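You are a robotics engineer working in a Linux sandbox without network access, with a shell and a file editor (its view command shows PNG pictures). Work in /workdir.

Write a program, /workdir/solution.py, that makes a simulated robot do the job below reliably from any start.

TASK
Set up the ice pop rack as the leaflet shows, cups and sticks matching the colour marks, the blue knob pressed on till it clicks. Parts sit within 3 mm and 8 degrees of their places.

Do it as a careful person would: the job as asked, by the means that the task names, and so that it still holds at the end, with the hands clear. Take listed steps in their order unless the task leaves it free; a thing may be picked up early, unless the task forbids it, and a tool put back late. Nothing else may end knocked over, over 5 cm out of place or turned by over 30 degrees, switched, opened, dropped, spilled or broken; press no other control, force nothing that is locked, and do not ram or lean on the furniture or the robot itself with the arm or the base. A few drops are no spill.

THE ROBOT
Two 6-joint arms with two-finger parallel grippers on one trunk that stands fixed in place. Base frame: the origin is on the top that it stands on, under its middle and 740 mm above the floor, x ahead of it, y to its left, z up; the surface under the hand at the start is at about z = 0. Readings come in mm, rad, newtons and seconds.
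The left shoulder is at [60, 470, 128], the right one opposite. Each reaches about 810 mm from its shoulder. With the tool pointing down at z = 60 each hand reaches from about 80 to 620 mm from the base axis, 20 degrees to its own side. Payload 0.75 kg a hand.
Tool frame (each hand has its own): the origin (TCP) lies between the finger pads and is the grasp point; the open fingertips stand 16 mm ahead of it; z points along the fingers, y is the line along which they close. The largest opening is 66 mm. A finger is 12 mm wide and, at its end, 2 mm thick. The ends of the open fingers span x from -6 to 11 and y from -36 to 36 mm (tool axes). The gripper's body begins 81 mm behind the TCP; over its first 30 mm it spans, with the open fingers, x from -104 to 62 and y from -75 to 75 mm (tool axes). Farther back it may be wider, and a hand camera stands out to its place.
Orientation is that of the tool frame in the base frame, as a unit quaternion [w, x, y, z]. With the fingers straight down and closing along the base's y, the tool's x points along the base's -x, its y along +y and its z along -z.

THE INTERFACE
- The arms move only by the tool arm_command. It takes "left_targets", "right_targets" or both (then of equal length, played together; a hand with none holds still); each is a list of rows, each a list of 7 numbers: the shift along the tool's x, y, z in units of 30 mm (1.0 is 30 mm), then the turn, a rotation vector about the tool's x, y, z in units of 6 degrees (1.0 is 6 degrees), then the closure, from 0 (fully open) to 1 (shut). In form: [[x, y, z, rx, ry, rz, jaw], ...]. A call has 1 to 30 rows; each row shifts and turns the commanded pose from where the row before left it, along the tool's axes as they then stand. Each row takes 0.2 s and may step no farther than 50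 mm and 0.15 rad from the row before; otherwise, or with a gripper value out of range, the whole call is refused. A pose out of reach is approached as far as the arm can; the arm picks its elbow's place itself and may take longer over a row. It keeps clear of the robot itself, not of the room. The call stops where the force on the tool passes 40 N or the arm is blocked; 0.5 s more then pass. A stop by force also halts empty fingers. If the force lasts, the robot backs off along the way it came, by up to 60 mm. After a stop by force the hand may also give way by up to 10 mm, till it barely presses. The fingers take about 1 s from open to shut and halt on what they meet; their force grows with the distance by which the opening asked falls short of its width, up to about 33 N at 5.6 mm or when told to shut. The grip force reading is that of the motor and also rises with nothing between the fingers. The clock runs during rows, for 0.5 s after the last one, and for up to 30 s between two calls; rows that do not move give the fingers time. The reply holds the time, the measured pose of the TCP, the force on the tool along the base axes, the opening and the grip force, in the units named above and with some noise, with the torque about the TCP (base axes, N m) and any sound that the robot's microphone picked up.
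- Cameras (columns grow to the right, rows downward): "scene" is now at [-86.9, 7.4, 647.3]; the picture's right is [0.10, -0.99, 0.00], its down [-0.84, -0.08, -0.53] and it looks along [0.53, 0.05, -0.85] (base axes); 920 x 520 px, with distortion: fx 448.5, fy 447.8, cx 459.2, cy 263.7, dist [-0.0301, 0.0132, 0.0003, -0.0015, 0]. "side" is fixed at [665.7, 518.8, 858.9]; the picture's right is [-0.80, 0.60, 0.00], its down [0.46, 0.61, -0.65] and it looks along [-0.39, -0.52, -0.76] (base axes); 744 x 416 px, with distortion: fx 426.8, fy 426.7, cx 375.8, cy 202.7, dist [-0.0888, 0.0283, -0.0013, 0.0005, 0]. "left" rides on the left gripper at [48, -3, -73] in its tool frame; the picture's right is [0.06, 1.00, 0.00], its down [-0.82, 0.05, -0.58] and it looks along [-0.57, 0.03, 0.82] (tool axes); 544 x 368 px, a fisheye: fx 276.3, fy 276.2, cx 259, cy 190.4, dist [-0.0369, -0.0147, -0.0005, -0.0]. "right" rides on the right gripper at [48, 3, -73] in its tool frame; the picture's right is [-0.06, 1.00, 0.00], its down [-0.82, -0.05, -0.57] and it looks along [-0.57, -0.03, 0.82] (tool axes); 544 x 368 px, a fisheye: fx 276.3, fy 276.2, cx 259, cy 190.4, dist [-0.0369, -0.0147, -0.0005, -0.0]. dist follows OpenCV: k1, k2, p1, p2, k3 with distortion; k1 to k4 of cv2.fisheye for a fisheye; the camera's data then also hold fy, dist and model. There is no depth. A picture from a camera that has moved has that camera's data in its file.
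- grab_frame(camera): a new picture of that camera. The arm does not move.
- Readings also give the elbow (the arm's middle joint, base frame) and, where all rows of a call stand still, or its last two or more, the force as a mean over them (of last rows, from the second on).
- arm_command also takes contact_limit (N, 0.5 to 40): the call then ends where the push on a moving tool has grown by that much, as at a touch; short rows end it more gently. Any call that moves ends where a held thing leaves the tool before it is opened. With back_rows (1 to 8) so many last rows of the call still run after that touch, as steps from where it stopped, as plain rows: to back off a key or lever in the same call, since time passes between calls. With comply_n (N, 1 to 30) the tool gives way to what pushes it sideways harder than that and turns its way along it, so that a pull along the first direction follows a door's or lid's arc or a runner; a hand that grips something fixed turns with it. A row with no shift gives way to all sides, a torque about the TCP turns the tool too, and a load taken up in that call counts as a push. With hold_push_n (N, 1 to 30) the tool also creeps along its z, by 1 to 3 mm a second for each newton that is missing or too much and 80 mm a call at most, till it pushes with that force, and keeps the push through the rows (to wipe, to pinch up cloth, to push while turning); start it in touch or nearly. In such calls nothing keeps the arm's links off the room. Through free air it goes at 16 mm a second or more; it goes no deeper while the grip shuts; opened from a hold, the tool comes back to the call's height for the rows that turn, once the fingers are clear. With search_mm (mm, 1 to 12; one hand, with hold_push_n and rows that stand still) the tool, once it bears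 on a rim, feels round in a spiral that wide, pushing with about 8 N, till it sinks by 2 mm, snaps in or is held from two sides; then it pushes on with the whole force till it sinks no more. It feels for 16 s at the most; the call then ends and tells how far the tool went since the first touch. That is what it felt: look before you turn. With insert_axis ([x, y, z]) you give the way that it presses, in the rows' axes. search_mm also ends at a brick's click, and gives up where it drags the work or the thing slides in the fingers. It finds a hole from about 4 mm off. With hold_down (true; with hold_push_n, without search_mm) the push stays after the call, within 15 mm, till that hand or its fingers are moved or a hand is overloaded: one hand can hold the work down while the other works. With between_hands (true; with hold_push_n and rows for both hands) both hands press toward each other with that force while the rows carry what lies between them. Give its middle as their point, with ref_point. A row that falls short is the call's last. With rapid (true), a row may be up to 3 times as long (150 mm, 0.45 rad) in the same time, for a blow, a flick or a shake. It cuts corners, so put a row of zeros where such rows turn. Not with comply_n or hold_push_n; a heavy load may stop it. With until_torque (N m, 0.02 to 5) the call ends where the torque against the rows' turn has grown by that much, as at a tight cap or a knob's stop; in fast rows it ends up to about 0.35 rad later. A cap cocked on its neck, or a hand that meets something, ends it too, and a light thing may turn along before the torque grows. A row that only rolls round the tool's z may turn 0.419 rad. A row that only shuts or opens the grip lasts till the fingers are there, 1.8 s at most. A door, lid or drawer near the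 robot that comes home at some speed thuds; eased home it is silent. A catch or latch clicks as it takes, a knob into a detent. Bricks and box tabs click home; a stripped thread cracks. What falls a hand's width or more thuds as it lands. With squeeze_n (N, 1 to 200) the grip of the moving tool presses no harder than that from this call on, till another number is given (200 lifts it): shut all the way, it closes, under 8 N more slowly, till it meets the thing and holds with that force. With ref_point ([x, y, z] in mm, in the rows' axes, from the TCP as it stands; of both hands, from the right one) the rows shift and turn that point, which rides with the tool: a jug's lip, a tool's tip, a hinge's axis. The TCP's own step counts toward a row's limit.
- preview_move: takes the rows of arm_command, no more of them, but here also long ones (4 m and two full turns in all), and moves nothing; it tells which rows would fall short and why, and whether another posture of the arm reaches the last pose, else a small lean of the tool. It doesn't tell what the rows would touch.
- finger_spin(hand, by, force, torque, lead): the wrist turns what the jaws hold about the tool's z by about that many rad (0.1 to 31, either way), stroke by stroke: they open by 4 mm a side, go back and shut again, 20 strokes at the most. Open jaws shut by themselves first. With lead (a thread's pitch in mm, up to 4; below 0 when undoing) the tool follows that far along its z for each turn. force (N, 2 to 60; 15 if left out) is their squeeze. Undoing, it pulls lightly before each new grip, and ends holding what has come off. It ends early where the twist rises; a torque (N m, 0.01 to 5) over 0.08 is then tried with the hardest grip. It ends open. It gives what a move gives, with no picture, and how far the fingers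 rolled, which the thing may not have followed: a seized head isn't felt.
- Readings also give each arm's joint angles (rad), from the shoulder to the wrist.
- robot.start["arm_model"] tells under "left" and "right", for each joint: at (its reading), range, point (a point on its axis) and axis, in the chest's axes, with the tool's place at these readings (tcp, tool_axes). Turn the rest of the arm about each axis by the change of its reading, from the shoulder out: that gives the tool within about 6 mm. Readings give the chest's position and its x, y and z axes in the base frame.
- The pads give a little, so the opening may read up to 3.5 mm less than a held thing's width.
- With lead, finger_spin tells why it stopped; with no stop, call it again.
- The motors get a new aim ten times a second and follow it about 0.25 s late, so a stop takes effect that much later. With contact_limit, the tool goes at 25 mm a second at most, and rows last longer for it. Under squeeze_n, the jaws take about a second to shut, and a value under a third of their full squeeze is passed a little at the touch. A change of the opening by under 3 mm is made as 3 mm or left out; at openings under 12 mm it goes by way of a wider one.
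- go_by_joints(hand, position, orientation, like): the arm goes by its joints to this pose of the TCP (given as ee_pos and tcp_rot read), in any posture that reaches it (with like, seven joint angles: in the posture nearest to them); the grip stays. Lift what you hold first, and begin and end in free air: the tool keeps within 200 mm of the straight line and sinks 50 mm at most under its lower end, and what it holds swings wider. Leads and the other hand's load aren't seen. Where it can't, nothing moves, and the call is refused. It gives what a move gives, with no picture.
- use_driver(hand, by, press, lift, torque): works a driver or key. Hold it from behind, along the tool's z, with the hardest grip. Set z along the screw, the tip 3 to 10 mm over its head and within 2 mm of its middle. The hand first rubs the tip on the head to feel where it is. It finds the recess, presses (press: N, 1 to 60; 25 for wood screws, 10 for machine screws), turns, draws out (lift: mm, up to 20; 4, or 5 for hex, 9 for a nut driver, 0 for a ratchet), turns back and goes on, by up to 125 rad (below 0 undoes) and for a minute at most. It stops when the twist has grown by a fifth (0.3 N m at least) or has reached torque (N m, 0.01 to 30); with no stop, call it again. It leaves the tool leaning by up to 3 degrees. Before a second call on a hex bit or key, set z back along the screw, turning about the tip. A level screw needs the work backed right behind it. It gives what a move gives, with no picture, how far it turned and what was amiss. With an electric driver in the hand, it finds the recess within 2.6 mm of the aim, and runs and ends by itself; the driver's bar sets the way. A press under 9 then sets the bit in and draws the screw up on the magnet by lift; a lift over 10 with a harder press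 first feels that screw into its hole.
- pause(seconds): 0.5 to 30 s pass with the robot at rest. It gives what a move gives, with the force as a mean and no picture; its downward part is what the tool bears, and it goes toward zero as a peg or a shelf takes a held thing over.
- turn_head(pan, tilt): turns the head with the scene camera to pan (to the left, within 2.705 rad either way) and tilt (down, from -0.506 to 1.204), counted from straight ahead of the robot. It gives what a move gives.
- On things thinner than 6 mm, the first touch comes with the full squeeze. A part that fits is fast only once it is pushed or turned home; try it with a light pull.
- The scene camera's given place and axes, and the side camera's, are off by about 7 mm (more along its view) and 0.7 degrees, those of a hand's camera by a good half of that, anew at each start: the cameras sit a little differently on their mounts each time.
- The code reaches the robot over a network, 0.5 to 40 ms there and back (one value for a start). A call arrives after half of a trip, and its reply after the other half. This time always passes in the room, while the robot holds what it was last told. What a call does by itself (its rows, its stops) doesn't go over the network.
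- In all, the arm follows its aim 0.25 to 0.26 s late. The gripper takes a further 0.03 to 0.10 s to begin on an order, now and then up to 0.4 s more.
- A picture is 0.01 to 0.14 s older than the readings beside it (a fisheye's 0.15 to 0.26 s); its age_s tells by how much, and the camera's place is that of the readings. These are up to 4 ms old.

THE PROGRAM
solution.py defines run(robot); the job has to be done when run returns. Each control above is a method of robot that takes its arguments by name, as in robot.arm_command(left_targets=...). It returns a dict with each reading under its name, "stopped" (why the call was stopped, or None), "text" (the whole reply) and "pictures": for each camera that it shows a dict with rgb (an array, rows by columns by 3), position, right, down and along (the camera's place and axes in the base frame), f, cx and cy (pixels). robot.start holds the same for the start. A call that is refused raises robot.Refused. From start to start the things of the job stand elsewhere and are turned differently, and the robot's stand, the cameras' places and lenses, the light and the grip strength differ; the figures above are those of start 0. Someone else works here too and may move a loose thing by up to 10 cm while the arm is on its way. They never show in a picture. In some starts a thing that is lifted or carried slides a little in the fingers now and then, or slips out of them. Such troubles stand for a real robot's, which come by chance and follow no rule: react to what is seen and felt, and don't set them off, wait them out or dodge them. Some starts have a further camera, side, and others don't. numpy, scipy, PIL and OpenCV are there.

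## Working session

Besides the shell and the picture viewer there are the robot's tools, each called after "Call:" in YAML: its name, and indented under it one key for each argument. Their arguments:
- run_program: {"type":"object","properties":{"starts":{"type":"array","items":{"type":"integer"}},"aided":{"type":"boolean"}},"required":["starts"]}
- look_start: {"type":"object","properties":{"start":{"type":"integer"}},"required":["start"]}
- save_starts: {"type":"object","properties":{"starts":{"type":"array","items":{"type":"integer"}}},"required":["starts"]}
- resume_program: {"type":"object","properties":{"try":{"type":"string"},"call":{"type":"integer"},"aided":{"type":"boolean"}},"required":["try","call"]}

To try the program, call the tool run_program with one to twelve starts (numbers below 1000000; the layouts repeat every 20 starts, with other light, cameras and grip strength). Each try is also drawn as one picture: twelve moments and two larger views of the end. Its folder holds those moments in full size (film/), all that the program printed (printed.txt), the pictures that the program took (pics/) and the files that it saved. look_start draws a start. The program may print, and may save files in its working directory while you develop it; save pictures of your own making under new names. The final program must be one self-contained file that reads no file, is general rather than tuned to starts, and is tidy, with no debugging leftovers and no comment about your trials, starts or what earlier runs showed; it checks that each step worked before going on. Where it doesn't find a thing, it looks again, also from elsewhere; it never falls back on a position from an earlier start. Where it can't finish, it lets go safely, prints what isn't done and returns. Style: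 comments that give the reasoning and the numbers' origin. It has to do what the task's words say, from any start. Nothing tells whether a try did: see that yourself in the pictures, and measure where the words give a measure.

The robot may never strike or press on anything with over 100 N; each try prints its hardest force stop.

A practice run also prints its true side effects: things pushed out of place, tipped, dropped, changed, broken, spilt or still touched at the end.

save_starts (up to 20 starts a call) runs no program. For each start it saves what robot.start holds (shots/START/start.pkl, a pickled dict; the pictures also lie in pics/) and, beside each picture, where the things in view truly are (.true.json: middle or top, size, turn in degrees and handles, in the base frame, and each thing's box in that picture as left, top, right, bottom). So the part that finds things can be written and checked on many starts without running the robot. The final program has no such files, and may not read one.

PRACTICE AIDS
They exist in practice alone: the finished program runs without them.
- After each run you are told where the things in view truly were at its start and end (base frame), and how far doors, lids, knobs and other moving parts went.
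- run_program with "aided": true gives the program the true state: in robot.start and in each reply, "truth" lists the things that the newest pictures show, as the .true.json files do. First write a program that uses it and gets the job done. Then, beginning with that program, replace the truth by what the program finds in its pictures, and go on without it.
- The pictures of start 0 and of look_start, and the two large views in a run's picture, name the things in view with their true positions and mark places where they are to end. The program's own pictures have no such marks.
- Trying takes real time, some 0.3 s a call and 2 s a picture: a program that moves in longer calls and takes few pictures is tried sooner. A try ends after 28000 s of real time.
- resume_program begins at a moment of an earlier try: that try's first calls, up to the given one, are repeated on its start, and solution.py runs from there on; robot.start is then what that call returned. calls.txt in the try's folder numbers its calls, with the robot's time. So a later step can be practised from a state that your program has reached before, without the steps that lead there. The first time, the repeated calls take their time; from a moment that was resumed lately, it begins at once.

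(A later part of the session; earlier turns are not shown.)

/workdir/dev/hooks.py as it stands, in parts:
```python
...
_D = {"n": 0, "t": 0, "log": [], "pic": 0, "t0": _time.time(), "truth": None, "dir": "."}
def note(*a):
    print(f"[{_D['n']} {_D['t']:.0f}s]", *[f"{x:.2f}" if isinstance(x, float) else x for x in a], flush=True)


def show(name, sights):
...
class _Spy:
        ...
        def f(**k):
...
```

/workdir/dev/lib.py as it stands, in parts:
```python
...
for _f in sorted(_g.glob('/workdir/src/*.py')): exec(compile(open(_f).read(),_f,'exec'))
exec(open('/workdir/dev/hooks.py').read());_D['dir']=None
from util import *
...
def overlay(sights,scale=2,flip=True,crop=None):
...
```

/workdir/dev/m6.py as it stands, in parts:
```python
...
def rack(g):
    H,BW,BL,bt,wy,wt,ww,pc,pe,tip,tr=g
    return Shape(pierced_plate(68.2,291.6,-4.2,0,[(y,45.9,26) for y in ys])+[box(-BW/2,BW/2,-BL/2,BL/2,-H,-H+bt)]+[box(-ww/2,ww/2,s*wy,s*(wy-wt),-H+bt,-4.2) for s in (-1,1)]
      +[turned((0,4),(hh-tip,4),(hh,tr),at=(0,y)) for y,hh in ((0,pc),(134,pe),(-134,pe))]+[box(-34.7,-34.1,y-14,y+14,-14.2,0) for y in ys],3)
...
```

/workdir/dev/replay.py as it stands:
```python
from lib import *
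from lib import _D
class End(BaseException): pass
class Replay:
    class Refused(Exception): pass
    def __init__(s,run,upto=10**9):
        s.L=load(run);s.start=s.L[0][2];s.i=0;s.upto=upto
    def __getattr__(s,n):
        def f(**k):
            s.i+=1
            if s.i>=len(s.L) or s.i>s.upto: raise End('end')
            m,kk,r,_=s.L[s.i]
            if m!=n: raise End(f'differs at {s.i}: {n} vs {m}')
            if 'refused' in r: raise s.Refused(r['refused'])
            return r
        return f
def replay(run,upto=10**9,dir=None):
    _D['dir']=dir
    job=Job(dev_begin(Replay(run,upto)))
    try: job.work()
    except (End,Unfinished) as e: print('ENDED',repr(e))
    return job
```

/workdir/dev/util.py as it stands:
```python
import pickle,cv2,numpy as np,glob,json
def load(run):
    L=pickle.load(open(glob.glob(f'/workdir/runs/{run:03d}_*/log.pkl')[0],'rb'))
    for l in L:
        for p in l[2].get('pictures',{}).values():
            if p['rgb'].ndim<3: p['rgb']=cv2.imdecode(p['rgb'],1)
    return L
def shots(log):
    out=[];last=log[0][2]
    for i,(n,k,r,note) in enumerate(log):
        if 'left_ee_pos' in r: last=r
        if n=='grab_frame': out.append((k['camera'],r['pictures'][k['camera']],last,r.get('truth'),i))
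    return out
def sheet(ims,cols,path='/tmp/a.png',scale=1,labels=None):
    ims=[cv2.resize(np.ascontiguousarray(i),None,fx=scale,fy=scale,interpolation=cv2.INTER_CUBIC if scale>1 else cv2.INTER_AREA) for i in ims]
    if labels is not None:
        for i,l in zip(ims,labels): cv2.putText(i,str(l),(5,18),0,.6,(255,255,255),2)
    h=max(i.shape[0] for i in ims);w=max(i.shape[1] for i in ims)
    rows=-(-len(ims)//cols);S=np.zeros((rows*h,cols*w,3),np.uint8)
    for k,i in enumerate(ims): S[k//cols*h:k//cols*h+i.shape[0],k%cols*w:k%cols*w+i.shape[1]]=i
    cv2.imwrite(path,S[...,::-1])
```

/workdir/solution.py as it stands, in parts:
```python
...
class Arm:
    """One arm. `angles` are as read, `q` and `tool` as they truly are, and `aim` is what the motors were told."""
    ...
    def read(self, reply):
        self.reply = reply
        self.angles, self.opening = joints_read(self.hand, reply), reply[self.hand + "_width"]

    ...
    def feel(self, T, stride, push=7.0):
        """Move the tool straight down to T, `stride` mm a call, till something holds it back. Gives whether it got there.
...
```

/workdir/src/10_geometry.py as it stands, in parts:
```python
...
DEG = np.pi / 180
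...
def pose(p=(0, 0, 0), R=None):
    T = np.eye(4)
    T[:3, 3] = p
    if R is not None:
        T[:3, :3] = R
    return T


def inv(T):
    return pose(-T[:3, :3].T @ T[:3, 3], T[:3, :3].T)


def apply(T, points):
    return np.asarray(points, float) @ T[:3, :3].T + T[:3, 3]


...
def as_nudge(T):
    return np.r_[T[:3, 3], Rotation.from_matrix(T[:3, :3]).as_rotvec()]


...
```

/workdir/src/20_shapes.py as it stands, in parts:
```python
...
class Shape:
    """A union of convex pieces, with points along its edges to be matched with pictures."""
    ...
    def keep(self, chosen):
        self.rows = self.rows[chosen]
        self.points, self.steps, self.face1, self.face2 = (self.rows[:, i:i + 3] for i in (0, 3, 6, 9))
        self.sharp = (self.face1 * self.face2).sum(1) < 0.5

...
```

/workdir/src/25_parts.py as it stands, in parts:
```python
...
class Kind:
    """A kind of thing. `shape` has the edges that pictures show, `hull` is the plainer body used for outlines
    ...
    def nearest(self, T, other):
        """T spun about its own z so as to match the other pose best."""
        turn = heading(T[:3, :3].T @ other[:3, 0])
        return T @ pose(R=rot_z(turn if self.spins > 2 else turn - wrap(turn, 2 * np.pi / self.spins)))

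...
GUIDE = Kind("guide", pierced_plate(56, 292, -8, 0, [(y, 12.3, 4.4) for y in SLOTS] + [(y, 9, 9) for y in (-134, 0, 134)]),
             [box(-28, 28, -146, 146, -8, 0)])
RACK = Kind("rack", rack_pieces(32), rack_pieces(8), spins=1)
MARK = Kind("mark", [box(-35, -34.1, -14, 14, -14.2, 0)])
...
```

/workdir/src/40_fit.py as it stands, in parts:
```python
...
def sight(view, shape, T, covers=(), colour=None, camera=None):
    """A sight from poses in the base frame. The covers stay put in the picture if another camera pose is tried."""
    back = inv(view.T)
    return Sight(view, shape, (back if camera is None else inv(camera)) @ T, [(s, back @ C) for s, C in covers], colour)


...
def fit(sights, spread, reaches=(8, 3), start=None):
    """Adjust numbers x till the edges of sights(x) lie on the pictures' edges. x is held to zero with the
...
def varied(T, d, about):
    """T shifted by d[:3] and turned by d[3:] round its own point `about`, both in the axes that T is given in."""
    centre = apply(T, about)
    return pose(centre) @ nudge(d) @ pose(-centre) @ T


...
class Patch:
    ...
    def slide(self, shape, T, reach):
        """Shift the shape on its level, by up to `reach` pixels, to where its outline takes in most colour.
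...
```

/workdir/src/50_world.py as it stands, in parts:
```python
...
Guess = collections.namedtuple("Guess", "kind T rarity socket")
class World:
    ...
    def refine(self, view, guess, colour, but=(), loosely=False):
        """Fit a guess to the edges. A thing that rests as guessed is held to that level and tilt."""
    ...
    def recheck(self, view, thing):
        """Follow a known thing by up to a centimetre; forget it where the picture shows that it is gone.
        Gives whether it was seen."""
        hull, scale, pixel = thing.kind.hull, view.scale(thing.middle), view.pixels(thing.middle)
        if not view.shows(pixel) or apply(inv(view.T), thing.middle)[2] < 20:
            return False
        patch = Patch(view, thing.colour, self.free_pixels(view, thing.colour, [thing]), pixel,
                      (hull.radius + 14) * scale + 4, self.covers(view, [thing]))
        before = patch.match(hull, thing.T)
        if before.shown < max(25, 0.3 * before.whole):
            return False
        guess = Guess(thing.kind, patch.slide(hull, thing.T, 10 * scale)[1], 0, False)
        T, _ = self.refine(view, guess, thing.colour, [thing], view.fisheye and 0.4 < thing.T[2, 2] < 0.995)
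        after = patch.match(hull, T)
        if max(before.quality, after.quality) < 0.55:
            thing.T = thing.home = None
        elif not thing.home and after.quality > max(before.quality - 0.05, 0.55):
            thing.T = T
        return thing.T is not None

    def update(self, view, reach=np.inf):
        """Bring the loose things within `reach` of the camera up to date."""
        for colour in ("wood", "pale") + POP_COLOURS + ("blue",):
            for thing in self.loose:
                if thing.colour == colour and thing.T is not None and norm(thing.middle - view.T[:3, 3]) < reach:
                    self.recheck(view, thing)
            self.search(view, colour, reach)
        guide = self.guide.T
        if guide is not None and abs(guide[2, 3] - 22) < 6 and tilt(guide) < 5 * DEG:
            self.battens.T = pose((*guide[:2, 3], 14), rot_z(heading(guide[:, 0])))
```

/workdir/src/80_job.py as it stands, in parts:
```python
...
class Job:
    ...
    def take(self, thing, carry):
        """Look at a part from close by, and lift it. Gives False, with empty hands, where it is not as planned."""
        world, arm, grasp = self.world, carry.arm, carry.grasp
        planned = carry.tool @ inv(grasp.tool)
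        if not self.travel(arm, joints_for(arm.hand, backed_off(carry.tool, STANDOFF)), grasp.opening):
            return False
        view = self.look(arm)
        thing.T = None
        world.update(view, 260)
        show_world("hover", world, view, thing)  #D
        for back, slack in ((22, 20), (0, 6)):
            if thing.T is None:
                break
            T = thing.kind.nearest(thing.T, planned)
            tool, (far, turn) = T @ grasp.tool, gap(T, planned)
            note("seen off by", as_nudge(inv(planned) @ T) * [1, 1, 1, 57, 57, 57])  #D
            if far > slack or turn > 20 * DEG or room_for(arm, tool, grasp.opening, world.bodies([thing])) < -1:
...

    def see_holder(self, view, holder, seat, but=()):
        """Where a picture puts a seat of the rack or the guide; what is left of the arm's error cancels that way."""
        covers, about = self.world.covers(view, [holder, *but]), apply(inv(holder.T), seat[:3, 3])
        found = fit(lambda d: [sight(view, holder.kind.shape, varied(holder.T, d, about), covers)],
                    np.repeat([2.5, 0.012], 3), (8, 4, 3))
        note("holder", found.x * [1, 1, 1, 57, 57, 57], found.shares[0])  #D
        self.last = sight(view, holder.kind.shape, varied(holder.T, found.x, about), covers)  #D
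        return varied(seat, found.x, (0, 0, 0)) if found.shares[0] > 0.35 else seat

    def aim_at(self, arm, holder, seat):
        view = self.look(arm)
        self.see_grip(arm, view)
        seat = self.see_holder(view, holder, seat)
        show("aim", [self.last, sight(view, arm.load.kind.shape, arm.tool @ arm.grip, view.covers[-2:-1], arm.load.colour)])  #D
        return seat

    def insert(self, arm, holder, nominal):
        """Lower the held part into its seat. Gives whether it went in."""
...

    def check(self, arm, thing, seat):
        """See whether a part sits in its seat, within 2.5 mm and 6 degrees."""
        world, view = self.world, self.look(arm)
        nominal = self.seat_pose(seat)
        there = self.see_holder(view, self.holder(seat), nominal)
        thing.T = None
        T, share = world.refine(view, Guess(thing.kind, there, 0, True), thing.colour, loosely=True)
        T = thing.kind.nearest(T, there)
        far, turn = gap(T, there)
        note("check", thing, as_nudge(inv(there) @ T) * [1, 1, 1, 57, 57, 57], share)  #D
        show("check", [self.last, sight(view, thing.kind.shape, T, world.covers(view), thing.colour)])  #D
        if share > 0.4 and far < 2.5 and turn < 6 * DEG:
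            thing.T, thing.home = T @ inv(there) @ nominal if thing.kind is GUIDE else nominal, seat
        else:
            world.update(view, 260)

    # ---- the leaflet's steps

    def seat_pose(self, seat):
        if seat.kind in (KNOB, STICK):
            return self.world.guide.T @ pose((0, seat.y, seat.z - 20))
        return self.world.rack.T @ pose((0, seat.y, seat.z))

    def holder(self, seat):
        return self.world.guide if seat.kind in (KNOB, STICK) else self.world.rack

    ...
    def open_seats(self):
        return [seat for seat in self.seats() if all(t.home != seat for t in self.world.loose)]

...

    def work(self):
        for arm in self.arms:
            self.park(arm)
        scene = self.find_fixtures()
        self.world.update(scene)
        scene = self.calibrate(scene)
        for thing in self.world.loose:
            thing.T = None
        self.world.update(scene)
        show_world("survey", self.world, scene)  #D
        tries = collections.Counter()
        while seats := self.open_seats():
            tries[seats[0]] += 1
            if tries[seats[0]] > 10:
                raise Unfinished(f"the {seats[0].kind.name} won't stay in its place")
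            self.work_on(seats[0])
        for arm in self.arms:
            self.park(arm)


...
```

```bash
cd /workdir && grep -v "feel" runs/009_start1/printed.txt | sed -n 17,175p | cut -c1-170
```

```text
[18 51s] survey lost []
[18 51s] ===== the red cup [212.65 391.09  35.81] 108 [('left', 52, 0, np.float64(1.1))]
[21 69s] hover [208.83 387.62  36.96] tilt 1 true off [-0.17 -2.38 -0.04] 0
[21 69s] seen off by [-1.91 -3.82  1.18 -1.51 -0.03  1.47]
[23 71s] near [209.28 387.71  36.91] tilt 0 true off [ 0.28 -2.29 -0.09] 0
[23 71s] seen off by [ 0.12 -0.12 -0.05  0.6  -0.38  0.07]
[26 74s] at grasp [ 0.8   0.59  0.12  0.04 -0.15  0.05]
[27 75s] width 50.70 [ 1.08  0.49  0.52  0.04 -0.15  0.3 ]
[30 82s] grip [ 0.12 -0.03  3.17  0.58 -1.44  0.25] 0.70 0.70
[30 82s] holder [-0.2  -0.13  0.91 -0.01  0.06  0.04] 0.78
[35 88s] grip [ 0.05 -0.02 -0.03 -0.14  0.27 -0.15] 0.68 0.68
[35 88s] holder [0.2  0.28 1.26 0.21 0.07 0.17] 0.76
[35 88s] error [-0.28 -0.6   0.   -0.08  0.38 -0.4 ]
[39 92s] down [-0.36  0.2  51.84] [15.7, -21.3, 5.3]
[44 96s] down [0.36 0.08 7.85] [1.9, -3.6, 5.1]
[48 100s] down [ 0.14 -0.09  0.64] [6.0, -5.2, 13.6]
[51 103s] holder [0.27 0.1  1.69 0.01 0.1  0.21] 0.75
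[51 103s] check the red cup [ 0.03  0.77  0.79  0.05 -1.1   0.3 ] 0.82
[51 103s] ===== the yellow cup [168.45 256.93  35.32] 70 [('left', 52, 10, np.float64(1.4))]
[53 108s] hover [168.18 258.56  36.59] tilt 2 true off [-0.82 -2.44 -0.41] 0
[53 108s] seen off by [-0.26  2.34  1.26 -1.33  0.73 -0.18]
[55 110s] near [168.59 259.08  37.06] tilt 0 true off [-0.41 -1.92  0.06] 0
[55 110s] seen off by [ 0.28 -0.26  0.48  1.34  0.08 -0.15]
[59 113s] at grasp [-1.19 -0.33  0.6  -0.07  0.05 -0.16]
[60 115s] width 50.70 [-0.66  0.13  1.2  -0.18 -0.03 -0.31]
[63 122s] grip [ 0.05  0.1  -0.22 -0.57  0.46  0.18] 0.69 0.69
[63 122s] holder [ 0.49  0.43 -0.28 -0.19  0.13 -0.06] 0.73
[65 123s] grip [ 0.03  0.01 -0.03 -0.17  0.   -0.07] 0.69 0.69
[65 123s] holder [ 0.44 -0.26  0.02 -0.07 -0.06  0.1 ] 0.70
[65 123s] error [-0.59 -1.17  1.57 -0.13 -0.11  0.13]
[68 126s] down [-0.11 -0.32 53.84] [16.8, -21.1, 4.5]
[72 130s] down [ 0.52 -0.19  8.11] [2.7, -3.5, 6.0]
[76 134s] down [ 0.73 -0.73  1.92] [4.7, -4.9, 13.8]
[79 137s] holder [ 0.97 -0.25  1.26 -0.05 -0.11  0.09] 0.70
[79 137s] check the yellow cup [ 0.1  -0.33  1.11 -0.2  -0.45  0.19] 0.78
[79 137s] ===== the green cup [306.69 393.54  37.64] 32 [('left', 52, 20, np.float64(1.7))]
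[81 141s] hover [305.8  392.51  37.72] tilt 0 true off [ 0.8  -3.49  0.72] 0
[81 141s] seen off by [-0.89 -0.18  0.08  0.04  0.7  -0.2 ]
[83 143s] near [306.19 392.26  37.6 ] tilt 0 true off [ 1.19 -3.74  0.6 ] 0
[83 143s] seen off by [ 0.16 -0.37 -0.11 -0.12  0.06  0.13]
[88 148s] at grasp [ 1.06  0.38  0.87  0.06 -0.34 -0.08]
[89 150s] width 51.00 [ 0.5   0.64  1.17  0.06 -0.1  -0.22]
[92 156s] grip [-0.36 -0.05 -0.2   0.43  0.05  0.55] 0.59 0.59
[92 156s] holder [ 0.42  0.31 -0.3  -0.19  0.   -0.23] 0.73
[94 158s] grip [ 0.05  0.01 -0.03 -0.05  0.07 -0.03] 0.59 0.59
[94 158s] holder [ 0.45  0.19  0.06 -0.01  0.25 -0.1 ] 0.68
[94 158s] error [-0.53 -0.96  1.96 -0.24  0.11  0.05]
[97 161s] down [-0.05 -0.27 52.99] [14.5, -21.8, 2.9]
[101 165s] down [-0.33 -0.25  8.18] [2.3, -4.0, 6.6]
[104 167s] down [-0.06 -1.21  2.29] [6.1, -8.4, 14.6]
[107 170s] holder [ 0.38  0.19  0.69 -0.04 -0.22 -0.03] 0.67
[107 170s] check the green cup [-0.61  0.01  1.06  0.19  0.16  0.64] 0.84
[107 170s] ===== the yellow cup [122.56 171.97  35.69] -32 [('left', 52, -30, np.float64(2.5))]
[109 177s] hover [123.74 174.46  37.67] tilt 0 true off [-0.26 -0.54  0.67] 0
[109 177s] seen off by [-0.76  2.12  2.    0.22  1.17 -0.67]
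[111 179s] near [124.38 174.69  37.22] tilt 1 true off [ 0.38 -0.31  0.22] 0
[111 179s] seen off by [ 0.18  0.12 -0.45  0.84  0.08 -0.05]
[115 183s] at grasp [-0.7   0.22 -0.37  0.25 -0.15 -0.01]
[116 184s] width 50.70 [-0.81  0.09 -0.09  0.11 -0.07 -0.04]
[121 200s] grip [ 0.04  0.09 -0.96  0.43 -0.54  0.1 ] 0.87 0.87
[121 200s] holder [ 0.46 -0.77  0.67 -0.42 -0.57  0.13] 0.83
[123 202s] grip [ 0.   -0.   -0.04  0.11 -0.12  0.04] 0.87 0.87
[123 202s] holder [ 0.4  -1.2   0.98 -0.48 -0.63  0.01] 0.85
[123 202s] error [-1.12 -0.84 -0.81 -0.52  0.08  0.03]
[127 206s] down [-1.32 -0.91 53.32] [17.5, -24.6, 2.9]
[131 210s] down [ 0.09 -0.8   8.17] [1.9, -2.2, 5.3]
[138 216s] down [-1.21  0.31  1.92] [4.2, -5.2, 14.0]
[141 219s] holder [ 0.7   0.32  1.42 -0.47 -0.47  0.12] 0.84
[141 219s] check the yellow cup [ 0.83 -0.83  0.19 -0.18  0.47  0.15] 0.80
[141 219s] ===== the green cup [129.35  77.27  36.94] -70 [('right', 52, 0, np.float64(1.1))]
[144 231s] hover [128.46  77.36  37.57] tilt 1 true off [-0.54 -0.64  0.57] 0
[144 231s] seen off by [ 0.26  1.55  0.63 -1.04  0.1   0.02]
[146 233s] near [129.14  76.7   37.47] tilt 2 true off [ 0.14 -1.3   0.47] 0
[146 233s] seen off by [-0.31 -0.38 -0.11 -0.32  0.66  0.07]
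[149 236s] at grasp [ 0.86  0.26  0.32  0.27 -0.17 -0.16]
[150 237s] width 51.00 [ 0.86  0.29  0.4   0.39 -0.17 -0.16]
[152 242s] stop stopped in row 12 (right hand): the held thing left the tool; the commanded pose is now the measured one
[152 242s] SLIPPED 
[155 248s] survey lost []
[155 248s] ===== the green cup [161.97 132.82  12.43] -70 [('left', 52, -60, np.float64(6.0)), ('right', 52, 0, np.float64(1.0))]
[157 259s] hover [161.19 131.21  11.58] tilt 83 true off [ 0.19 -1.79 -1.42] 84
[157 259s] seen off by [-1.6   0.61 -1.49  0.1  -0.75  0.11]
[159 261s] near [161.78 131.72  12.66] tilt 83 true off [ 0.78 -1.28 -0.34] 84
[159 261s] seen off by [ 0.09 -1.    0.48 -0.04 -0.92 -0.53]
[164 266s] at grasp [-0.67  3.31 -0.36  0.2   0.03 -0.37]
[168 270s] width 51.00 [ 0.34  0.19 -0.17 -0.8  -0.03  0.04]
[172 280s] grip [-1.17  0.04 -0.89  1.04 -0.08  0.04] 0.70 0.70
[179 287s] set down 1.09
[181 290s] ===== the green cup [  89.5  -141.73   38.09] -70 [('right', 52, 0, np.float64(1.0))]
[184 300s] hover [  88.78 -140.37   37.69] tilt 0 true off [-3.22 -0.37  0.69] 0
[184 300s] seen off by [ 1.29 -0.29 -0.39 -0.83 -0.02 -0.35]
[186 302s] near [  89.74 -139.96   36.73] tilt 1 true off [-2.26  0.04 -0.27] 0
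[186 302s] seen off by [-0.27 -0.08 -0.97 -1.17  0.54 -0.2 ]
[190 306s] at grasp [ 0.65 -0.68  1.    0.2   0.08 -0.12]
[191 308s] width 50.70 [ 0.75 -0.59  1.11  0.2   0.08 -0.12]
[194 314s] grip [-0.16  0.01 -0.72 -0.78  1.03 -0.21] 0.58 0.59
[194 314s] holder [ 0.67 -1.34  0.07  0.32  0.11 -0.15] 0.79
[196 316s] grip [-0.05 -0.03  0.08  0.29  0.31  0.18] 0.59 0.59
[196 316s] holder [ 0.21 -1.02  0.33  0.28 -0.15 -0.07] 0.78
[196 316s] error [-1.01  1.8   1.38  0.2   0.07  0.55]
[199 319s] down [ 0.14  0.06 54.06] [2.6, 2.4, 6.0]
[203 323s] down [-0.51  0.29  7.18] [-0.1, 1.4, 6.5]
[205 324s] down [-0.42 -0.12  1.06] [3.8, 4.4, 14.1]
[208 328s] holder [ 0.22 -0.84  0.37  0.13 -0.52 -0.05] 0.78
[208 328s] check the green cup [ 0.42  0.1   1.26  0.36  0.29 -0.06] 0.67
[208 328s] ===== the red cup [484.45   6.7   35.73] -108 [('left', 52, 20, np.float64(0.2)), ('right', 52, 0, np.float64(1.0))]
[211 339s] hover [485.25   6.29  38.62] tilt 1 true off [-0.75 -4.71  1.62] 0
[211 339s] seen off by [ 0.06 -0.43  2.89 -0.5  -0.68  2.72]
[213 341s] near [485.2    6.91  38.42] tilt 0 true off [-0.8  -4.09  1.42] 0
[213 341s] seen off by [ 0.26  0.3  -0.2   0.4  -0.01  0.07]
[217 345s] at grasp [ 1.12 -1.38  0.71  0.06 -0.13 -0.49]
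[218 347s] width 50.70 [ 0.49 -0.17  0.9   0.11 -0.01 -0.34]
[221 354s] grip [-0.83 -0.01 -0.63  0.29  0.1   0.51] 0.62 0.62
[227 361s] set down 0.77
[229 364s] ===== the red cup [  89.61 -140.58   37.77] -108 [('right', 52, 0, np.float64(1.0))]
[232 375s] hover [  89.18 -139.53   37.3 ] tilt 0 true off [-2.82 -0.53  0.3 ] 0
[232 375s] seen off by [ 0.44 -0.87 -0.47 -0.27  0.   -0.56]
[234 377s] near [  89.11 -140.04   36.94] tilt 1 true off [-2.89 -1.04 -0.06] 0
[234 377s] seen off by [ 0.07  0.08 -0.36  0.65  0.01 -0.12]
[237 380s] at grasp [-0.93 -0.41 -0.21 -0.22 -0.07 -0.  ]
[238 381s] width 50.70 [-1.03 -0.41 -0.01 -0.22 -0.07 -0.  ]
[241 387s] grip [-0.4   0.01 -1.16 -0.38 -0.49 -0.07] 0.61 0.61
[241 387s] holder [ 0.07 -0.66  0.41  0.   -0.01 -0.28] 0.78
[243 389s] grip [-0.09 -0.02  0.15  0.13  0.2   0.01] 0.61 0.62
[243 389s] holder [ 0.37 -0.28 -0.1  -0.18  0.11 -0.15] 0.76
[243 389s] error [ 0.36 -0.45 -0.01 -0.08 -0.06 -0.12]
[247 393s] down [ 0.19 -1.01 54.02] [0.8, 1.8, 5.2]
[251 397s] down [ 0.2  -0.35  7.91] [0.6, 1.2, 4.9]
[254 400s] down [-0.64 -0.79  1.3 ] [2.2, 3.1, 14.7]
[257 402s] holder [ 0.55 -0.07  1.18 -0.19  0.04 -0.2 ] 0.77
[257 402s] check the red cup [ 0.19  0.12  0.58  0.31 -0.54 -0.21] 0.76
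[257 402s] ===== the guide [234.89 -55.75  18.29] 0 [('right', 56, 0, np.float64(1.5))]
[259 406s] hover [234.9  -56.17  19.42] tilt 1 true off [-2.1  -2.17  1.42] 0
[259 406s] seen off by [-0.08  0.38  1.13  0.43  0.02 -0.16]
[261 408s] near [234.4  -60.27  19.67] tilt 1 true off [-2.6  -6.27  1.67] 0
[261 408s] seen off by [-0.17  4.19  0.23 -0.74 -0.66 -0.08]
[265 412s] at grasp [ 1.06 -0.32  0.18  0.02  0.02 -0.06]
[266 414s] width 55.60 [ 0.77  0.08  0.78  0.01  0.02 -0.06]
[269 420s] grip [-4.75 -0.08 -0.14  0.3   0.8   0.09] 0.59 0.80
[269 420s] holder [0. 0. 0. 0. 0. 0.] 0.00
[271 422s] grip [ 0.04  0.   -0.02 -0.   -0.01 -0.01] 0.79 0.79
[271 422s] holder [0. 0. 0. 0. 0. 0.] 0.00
[271 422s] error [-0.33 -0.04  0.05  0.23  0.11 -0.2 ]
[274 425s] down [ 0.04  0.81 11.76] [2.3, 4.0, 4.4]
[275 426s] down [-0.08  0.1   8.46] [2.6, 2.5, 3.6]
[278 428s] down [-0.6  -0.45  2.23] [8.5, 10.5, 16.3]
[281 432s] holder [ 0.66 -0.16  0.07  0.11 -0.08 -0.31] 0.74
[281 432s] check the guide [-1.4  -1.23  5.93 -1.81 -0.38 -0.32] 0.60
[283 439s] survey lost ['the red cup', 'the yellow cup', 'the yellow cup', 'the green cup']
[287 449s] hunt lost ['the red cup', 'the yellow cup', 'the yellow cup', 'the green cup']
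[291 462s] hunt lost ['the red cup', 'the yellow cup', 'the yellow cup', 'the green cup']
[294 472s] hunt lost ['the red cup', 'the yellow cup', 'the yellow cup']
[297 481s] hunt lost ['the red cup', 'the yellow cup', 'the yellow cup']
[300 489s] hunt lost ['the red cup', 'the yellow cup', 'the yellow cup']
[304 506s] hunt lost ['the red cup', 'the yellow cup', 'the yellow cup']
[308 526s] hunt lost ['the red cup', 'the yellow cup', 'the yellow cup']
[311 535s] hunt lost ['the red cup', 'the yellow cup', 'the yellow cup']
[314 545s] hunt lost ['the red cup', 'the yellow cup', 'the yellow cup']
[318 559s] hunt lost ['the red cup', 'the yellow cup', 'the yellow cup']
```

```bash
cd /workdir && cat > dev/sh.py <<'EOF'
# python dev/sh.py RUN from to [cols scale]  -> /tmp/a.png with the overlays of those calls
import sys;from util import *
run,a,b=map(int,sys.argv[1:4]);cols=int(sys.argv[4]) if len(sys.argv)>4 else 3;sc=float(sys.argv[5]) if len(sys.argv)>5 else 1.5/cols
fs=[f for f in sorted(glob.glob(f'/workdir/runs/{run:03d}_*/v*.jpg')) if a<=int(f.split('/')[-1][1:5])<=b]
sheet([cv2.resize(cv2.imread(f)[...,::-1],(1088,736)) for f in fs],cols,scale=sc,labels=[f.split('/')[-1] for f in fs])
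EOF
python dev/sh.py 9 255 284
```

```text
(no output)
```

View /tmp/a.png

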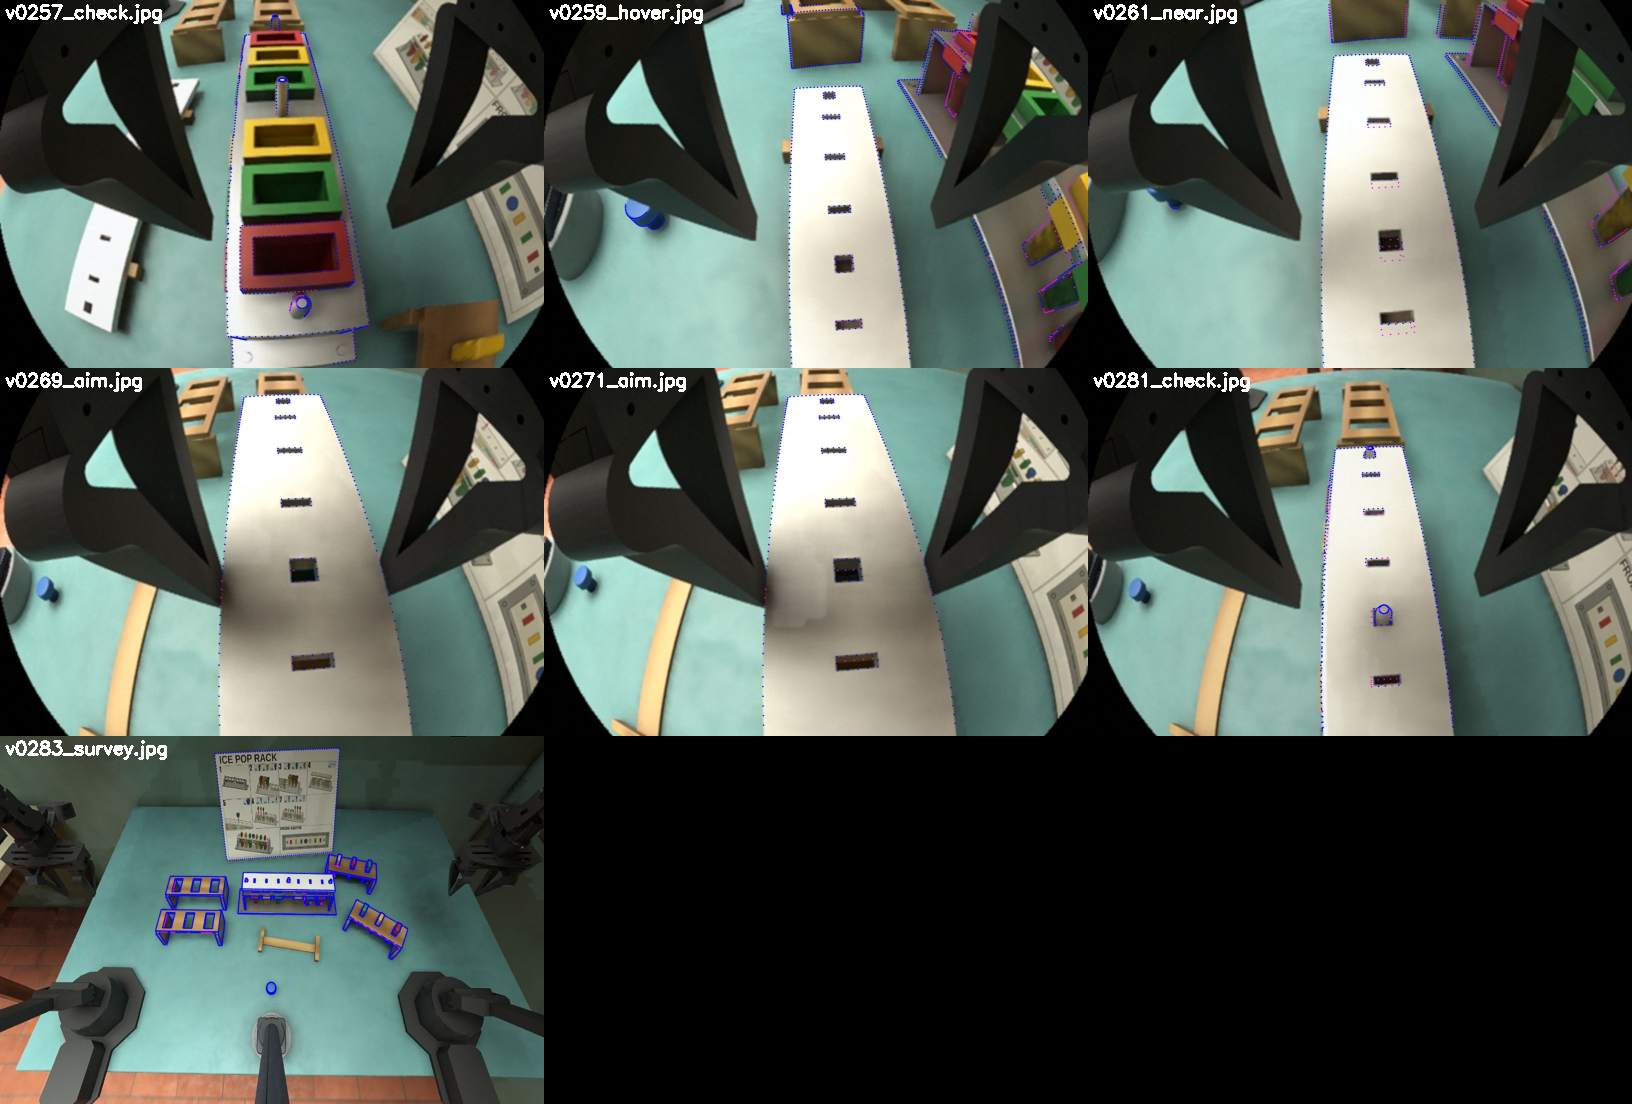

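```bash
cd /workdir && cat >> dev/hooks.py <<'EOF'


def dev_state(job):
    w = job.world
    seats = job.seats()
    return dict(arms=[(a.offsets, a.mount, a.lag.weights, a.lag.spread, a.aim, a.adrift, a.jaw) for a in job.arms],
                things=[(t.T, seats.index(t.home) if t.home else None) for t in [w.rack, w.leaflet, w.battens] + w.loose],
                marks=w.marks, table=w.table, head=job.head_error)


def dev_dump(job):
    _D.setdefault("states", {})[_D["n"]] = _pickle.dumps(dev_state(job))
    if _D["dir"] == ".":
        _pickle.dump(_D["states"], open("states.pkl", "wb"))


def dev_resume(job):
    if "RESUME" not in globals():
        return False
    s, w = _pickle.loads(RESUME), job.world
    w.marks, w.table, job.head_error = s["marks"], s["table"], s["head"]
    for a, v in zip(job.arms, s["arms"]):
        a.offsets, a.mount, a.lag.weights, a.lag.spread, a.aim, a.adrift, a.jaw = v
    for t, (T, h) in zip([w.rack, w.leaflet, w.battens] + w.loose, s["things"]):
        t.T, t.home = T, None if h is None else job.seats()[h]
    if "EXPERIMENT" in globals():
        EXPERIMENT(job)
    return True
EOF
cat > dev/build.py <<'EOF'
# python dev/build.py [final] [RUN:CALL] [extra.py]
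import glob,sys,pickle
s=''.join(open(f).read() for f in sorted(glob.glob('/workdir/src/*.py')))
if 'final' in sys.argv: s=''.join(l for l in s.splitlines(True) if not l.rstrip().endswith('#D'))
else:
    s+=open('/workdir/dev/hooks.py').read()
    for a in sys.argv[1:]:
        if ':' in a:
            r,c=map(int,a.split(':'));S=pickle.load(open(glob.glob(f'/workdir/runs/{r:03d}_*/states.pkl')[0],'rb'))
            if c not in S: sys.exit(f'states: {list(S)}')
            s+=f'\nRESUME={S[c]!r}\n'
        elif a.endswith('.py'): s+='\n'+open(a).read()
compile(s,'solution','exec');open('/workdir/solution.py','w').write(s);print(len(s.splitlines()),'lines')
EOF
python - <<'EOF'
p='/workdir/src/80_job.py';s=open(p).read()
s=s.replace('''    def work(self):
        for arm''','''    def get_ready(self):
        if dev_resume(self): return  #D
        for arm''')
s=s.replace('''scene)  #D
        tries = collections.Counter()
        while seats := self.open_seats():
''','''scene)  #D

    def work(self):
        self.get_ready()
        tries = collections.Counter()
        while seats := self.open_seats():
            dev_dump(self)  #D
''')
open(p,'w').write(s)
EOF
cat > /tmp/t.py <<'EOF'
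import sys;sys.path.insert(0,'/workdir/dev')
from replay import *
import lib
from lib import _D
lib.note=lambda *a:None
job=replay(9,281)
pickle.dump(_D['states'],open('/workdir/runs/009_start1/states.pkl','wb'));print(list(_D['states']))
EOF
python /tmp/t.py
```

```text
ENDED End('end')
[18, 51, 79, 107, 141, 155, 181, 208, 229, 257, 281]
```

```bash
cd /workdir && cat > /tmp/t.py <<'EOF'
import sys;sys.path.insert(0,'/workdir/dev')
from replay import *
import lib
from lib import _D
lib.note=lambda *a:None
V={}
ol=lib.Job.look
def look(s,arm=None):
    v=ol(s,arm);V[_D['n']]=v;return v
lib.Job.look=look
job=replay(9,281)
v=V[281];w=job.world
pickle.dump((v.picture,v.T,job.arms[1].tool,job.arms[1].opening,w.rack.T),open('/tmp/v281.pkl','wb'))
G=w.rack.T@pose((0,0,20))
sheet([cv2.resize(v.rgb,None,fx=3,fy=3,interpolation=cv2.INTER_CUBIC)[::-1,::-1][:,500:1300],overlay([sight(v,GUIDE.shape,G,v.covers),sight(v,RACK.shape,w.rack.T,v.covers+[(GUIDE.shape,G)])],3)[:,500:1300]],2)
EOF
python /tmp/t.py
```

```text
ENDED End('end')
```

View /tmp/a.png

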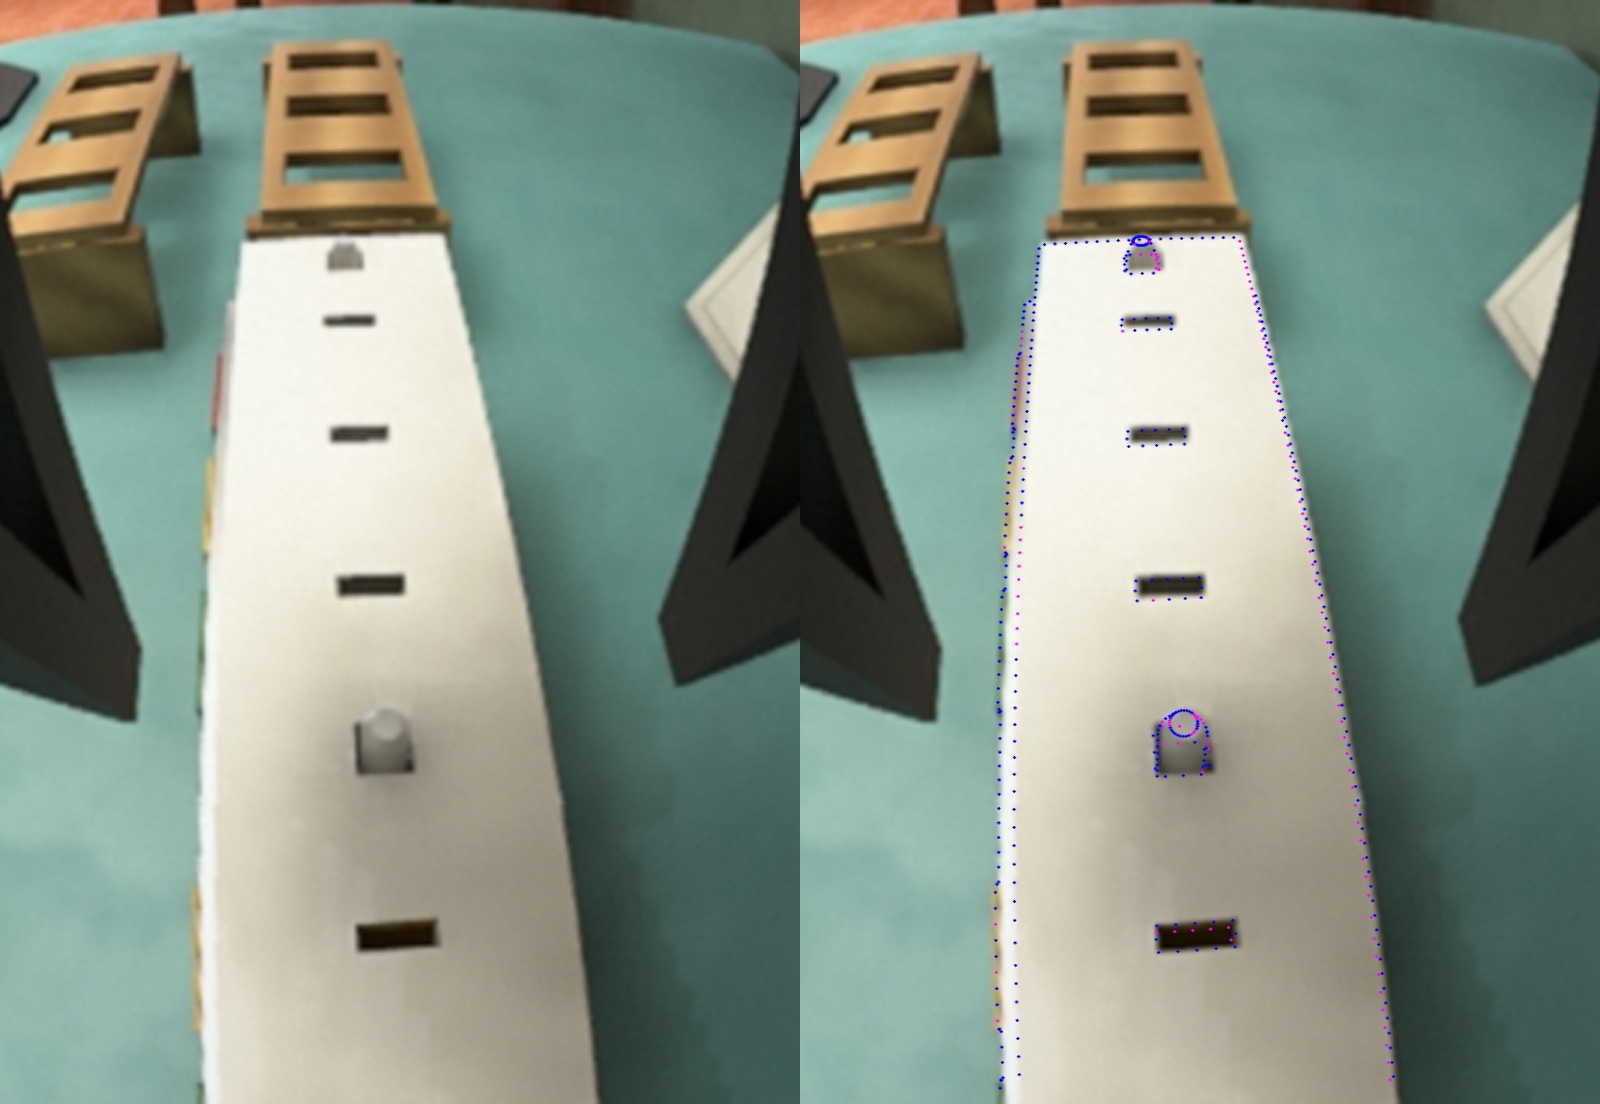

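```bash
cd /workdir && python - <<'EOF'
p='src/25_parts.py';s=open(p).read()
s=s.replace('''RACK = Kind("rack"''','''# On the rack the guide's sides can't be told from the deck's, white on white, so it is known by the rims of its holes.
GUIDE_HOLES = Shape(GUIDE.shape.pieces, 1.5)
GUIDE_HOLES.keep((np.abs(GUIDE_HOLES.points[:, 0]) < 10) & (GUIDE_HOLES.points[:, 2] > -0.1))
RACK = Kind("rack"''')
open(p,'w').write(s)

p='src/50_world.py';s=open(p).read()
a=s.index("        guess = Guess(thing.kind, patch.slide");b=s.index("        after = patch.match")
s=s[:a]+'''        loosely = view.fisheye and 0.4 < thing.T[2, 2] < 0.995
        T, _ = max((self.refine(view, Guess(thing.kind, T, 0, False), thing.colour, [thing], loosely)
                    for T in (thing.T, patch.slide(hull, thing.T, 10 * scale)[1])), key=lambda f: f[1])
'''+s[b:]
s=s.replace('''            thing.T = thing.home = None
        elif not thing.home and after.quality >''','''            thing.T = None
        elif after.quality >''')
s=s.replace('''                if thing.colour == colour and thing.T is not None and norm(thing.middle - view.T[:3, 3]) < reach:
''','''                if (thing.colour == colour and thing.T is not None and not thing.home
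                        and norm(thing.middle - view.T[:3, 3]) < reach):
''')
open(p,'w').write(s)

p='src/80_job.py';s=open(p).read()
a=s.index("    def see_holder(");b=s.index("    def aim_at(")
s=s[:a]+'''    def see_holder(self, view, holder, seat):
        """Where a picture puts a seat of the rack or the guide; what is left of the arm's error cancels that way."""
        shape = GUIDE_HOLES if holder.kind is GUIDE else holder.kind.shape
        covers, about = self.world.covers(view, [holder]), apply(inv(holder.T), seat[:3, 3])
        found = fit(lambda d: [sight(view, shape, varied(holder.T, d, about), covers)], np.repeat([2.5, 0.012], 3), (8, 4, 3))
        note("holder", found.x * [1, 1, 1, 57, 57, 57], found.shares[0])  #D
        self.last = sight(view, shape, varied(holder.T, found.x, about), covers)  #D
        return varied(seat, found.x, (0, 0, 0)) if found.shares[0] > 0.35 else None

'''+s[b:]
s=s.replace('''        seat = self.see_holder(view, holder, seat)
        show("aim"''','''        seen = self.see_holder(view, holder, seat)
        show("aim"''').replace('''arm.load.colour)])  #D
        return seat
''','''arm.load.colour)])  #D
        return seat if seen is None else seen
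''')
a=s.index("    def check(");b=s.index("    # ---- the leaflet's steps")
s=s[:a]+'''    def check(self, arm, thing, seat):
        """See whether a part sits in its seat. The seats centre the parts, so one that is off is far off."""
        world, view = self.world, self.look(arm)
        nominal = thing.T = self.seat_pose(seat)
        there = self.see_holder(view, world.guide if seat.kind is GUIDE else self.holder(seat), nominal)
        if seat.kind is GUIDE:
            T, there, share = there, nominal, there is not None
        else:
            there = nominal if there is None else there
            T, share = world.refine(view, Guess(thing.kind, there, 0, True), thing.colour, [thing], loosely=True)
        if share > 0.4:
            off = as_nudge(inv(there) @ thing.kind.nearest(T, there))
            note("check", thing, off * [1, 1, 1, 57, 57, 57], share)  #D
            show("check", [self.last, sight(view, thing.kind.shape, T, world.covers(view, [thing]), thing.colour)])  #D
            if norm(off[:2]) < 3 and abs(off[2]) < 3.5 and norm(off[3:]) < 7 * DEG:
                thing.home = seat
                return
        note("CHECK FAILED", share)  #D
        thing.T = None
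        world.update(view, 260)

'''+s[b:]
open(p,'w').write(s)
EOF
python dev/build.py 9:257
```

```text
1879 lines
```

Call:
resume_program:
  try: "009_start1"
  call: 257
  aided: true

```text
start 1: the program ran to its end; ended at 730 s after 308 calls; force stops 6, the hardest at 40 N; side effects: ip stick0 is still touched; ip lid is still touched; picture: runs/010_start1/film.png
truly, at the start (base frame, mm): red ice pop cup middle [209.0, 390.0, 37.0], turned 65.0 degrees; red ice pop stick middle [247.0, -370.0, 48.0], turned -123.0 degrees; yellow ice pop cup middle [124.0, 175.0, 37.0], turned 30.0 degrees; yellow ice pop stick middle [478.0, -230.0, 48.0], turned -102.0 degrees; green ice pop cup middle [305.0, 396.0, 37.0], turned -47.0 degrees; green ice pop stick middle [303.0, -283.0, 48.0], turned -123.0 degrees; yellow ice pop cup middle [169.0, 261.0, 37.0], turned 73.0 degrees; yellow ice pop stick middle [275.0, -326.0, 48.0], turned -123.0 degrees; green ice pop cup middle [129.0, 78.0, 37.0], turned -172.0 degrees; green ice pop stick middle [457.0, -331.0, 48.0], turned -102.0 degrees; red ice pop cup middle [486.0, 11.0, 37.0], turned -59.0 degrees; red ice pop stick middle [468.0, -280.0, 48.0], turned -102.0 degrees; stick guide middle [237.0, -54.0, 18.0], turned -98.0 degrees; lock knob middle [111.0, 2.0, 13.0], turned 6.0 degrees; cup rest middle [385.0, 255.0, 33.0], turned -90.0 degrees; cup rest middle [270.0, 255.0, 33.0], turned -90.0 degrees
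truly, at the end (base frame, mm): red ice pop cup middle [380.0, 57.0, 49.0], turned 90.0 degrees; red ice pop stick middle [383.0, 54.0, 154.0], turned -90.0 degrees; yellow ice pop cup middle [381.0, -83.0, 49.0], turned -90.0 degrees; yellow ice pop stick middle [478.0, -230.0, 48.0], turned -102.0 degrees; green ice pop cup middle [380.0, -19.0, 49.0], turned -90.0 degrees; green ice pop stick middle [303.0, -283.0, 48.0], turned -123.0 degrees; yellow ice pop cup middle [381.0, 19.0, 49.0], turned 90.0 degrees; yellow ice pop stick middle [275.0, -326.0, 48.0], turned -123.0 degrees; green ice pop cup middle [380.0, -121.0, 49.0], turned 90.0 degrees; green ice pop stick middle [457.0, -331.0, 48.0], turned -102.0 degrees; red ice pop cup middle [380.0, -158.0, 49.0], turned -90.0 degrees; red ice pop stick middle [382.0, 58.0, 81.0], turned -90.0 degrees; stick guide middle [381.0, -49.0, 90.0], turned -90.0 degrees; lock knob middle [380.0, -50.0, 108.0], turned -38.0 degrees; cup rest middle [385.0, 255.0, 33.0], turned -90.0 degrees; wooden rest middle [237.0, -54.0, 7.0], turned -98.0 degrees
r [  0.02   5.04 -11.     3.74   0.55  -0.95]
[284 711s] stop stopped in row 3 (right hand): the force on the tool passed its limit at 40 N (the readings are from after the stop); the commanded pose is now the measured one
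[285 711s] grip [ 0.76  0.25 -0.84 -0.61  8.74 -0.03] 0.46 0.46
[285 711s] holder [0. 0. 0. 0. 0. 0.] 0.00
[285 711s] error [ 0.07  5.02 -9.31  7.81  3.1  -0.03]
[290 716s] stop stopped in row 3 (right hand): the force on the tool passed its limit at 40 N (the readings are from after the stop); the commanded pose is now the measured one
[291 716s] grip [-0.52  0.06  0.09 -0.13  3.04 -0.46] 0.58 0.58
[291 716s] holder [0. 0. 0. 0. 0. 0.] 0.00
[291 716s] error [ 0.24  2.91 -8.67  1.45  0.31 -1.03]
[292 717s] feel 0.00 0.00 21.68 [-1.0, -0.6, 7.2]
[293 718s] feel 4.00 -0.35 21.68 [-6.1, -12.8, 29.7]
[294 719s] feel 8.00 -0.77 21.68 [-9.5, -18.1, 34.4]
[295 720s] feel 12.00 -1.89 21.68 [-6.9, -14.6, 35.0]
[295 720s] down [-1.46  1.91 71.54] [-6.9, -14.6, 35.0]
[297 723s] stop stopped in row 3 (right hand): the force on the tool passed its limit at 40 N (the readings are from after the stop); the commanded pose is now the measured one
[298 723s] grip [ 0.04 -0.09  0.1  -0.05  1.68  0.15] 0.59 0.59
[298 723s] holder [0. 0. 0. 0. 0. 0.] 0.00
[298 723s] error [ -2.71   3.06 -12.39   0.59   0.66   0.33]
[300 725s] stop stopped in row 3 (right hand): the force on the tool passed its limit at 40 N (the readings are from after the stop); the commanded pose is now the measured one
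[301 725s] grip [ 0.29  0.01 -0.34  0.15  1.79  0.07] 0.65 0.66
[301 725s] holder [0. 0. 0. 0. 0. 0.] 0.00
[301 725s] error [ -4.09   3.05 -13.9    0.93   1.18   0.78]
[303 727s] stop stopped in row 3 (right hand): the force on the tool passed its limit at 40 N (the readings are from after the stop); the commanded pose is now the measured one
[304 727s] grip [-0.05  0.04  0.05 -0.08  0.32 -0.  ] 0.67 0.68
[304 727s] holder [0. 0. 0. 0. 0. 0.] 0.00
[304 727s] error [ -4.99   2.7  -16.89  -1.     1.34   1.08]
[305 728s] feel 0.00 0.00 30.07 [-1.0, -2.1, 7.4]
[306 729s] feel 4.00 0.43 30.07 [-15.6, -22.3, 28.1]
[307 730s] feel 8.00 0.48 30.07 [-13.8, -19.9, 27.0]
[308 730s] stop stopped in row 2 (right hand): the force on the tool passed its limit at 40 N (the readings are from after the stop); the commanded pose is now the measured one
[308 730s] down [-5.63  0.83 78.35] [-0.7, -0.6, 1.2]
Not finished: the red stick doesn't go in.
[308 730s] real 985.85 cpu 24.95 pictures 51
```

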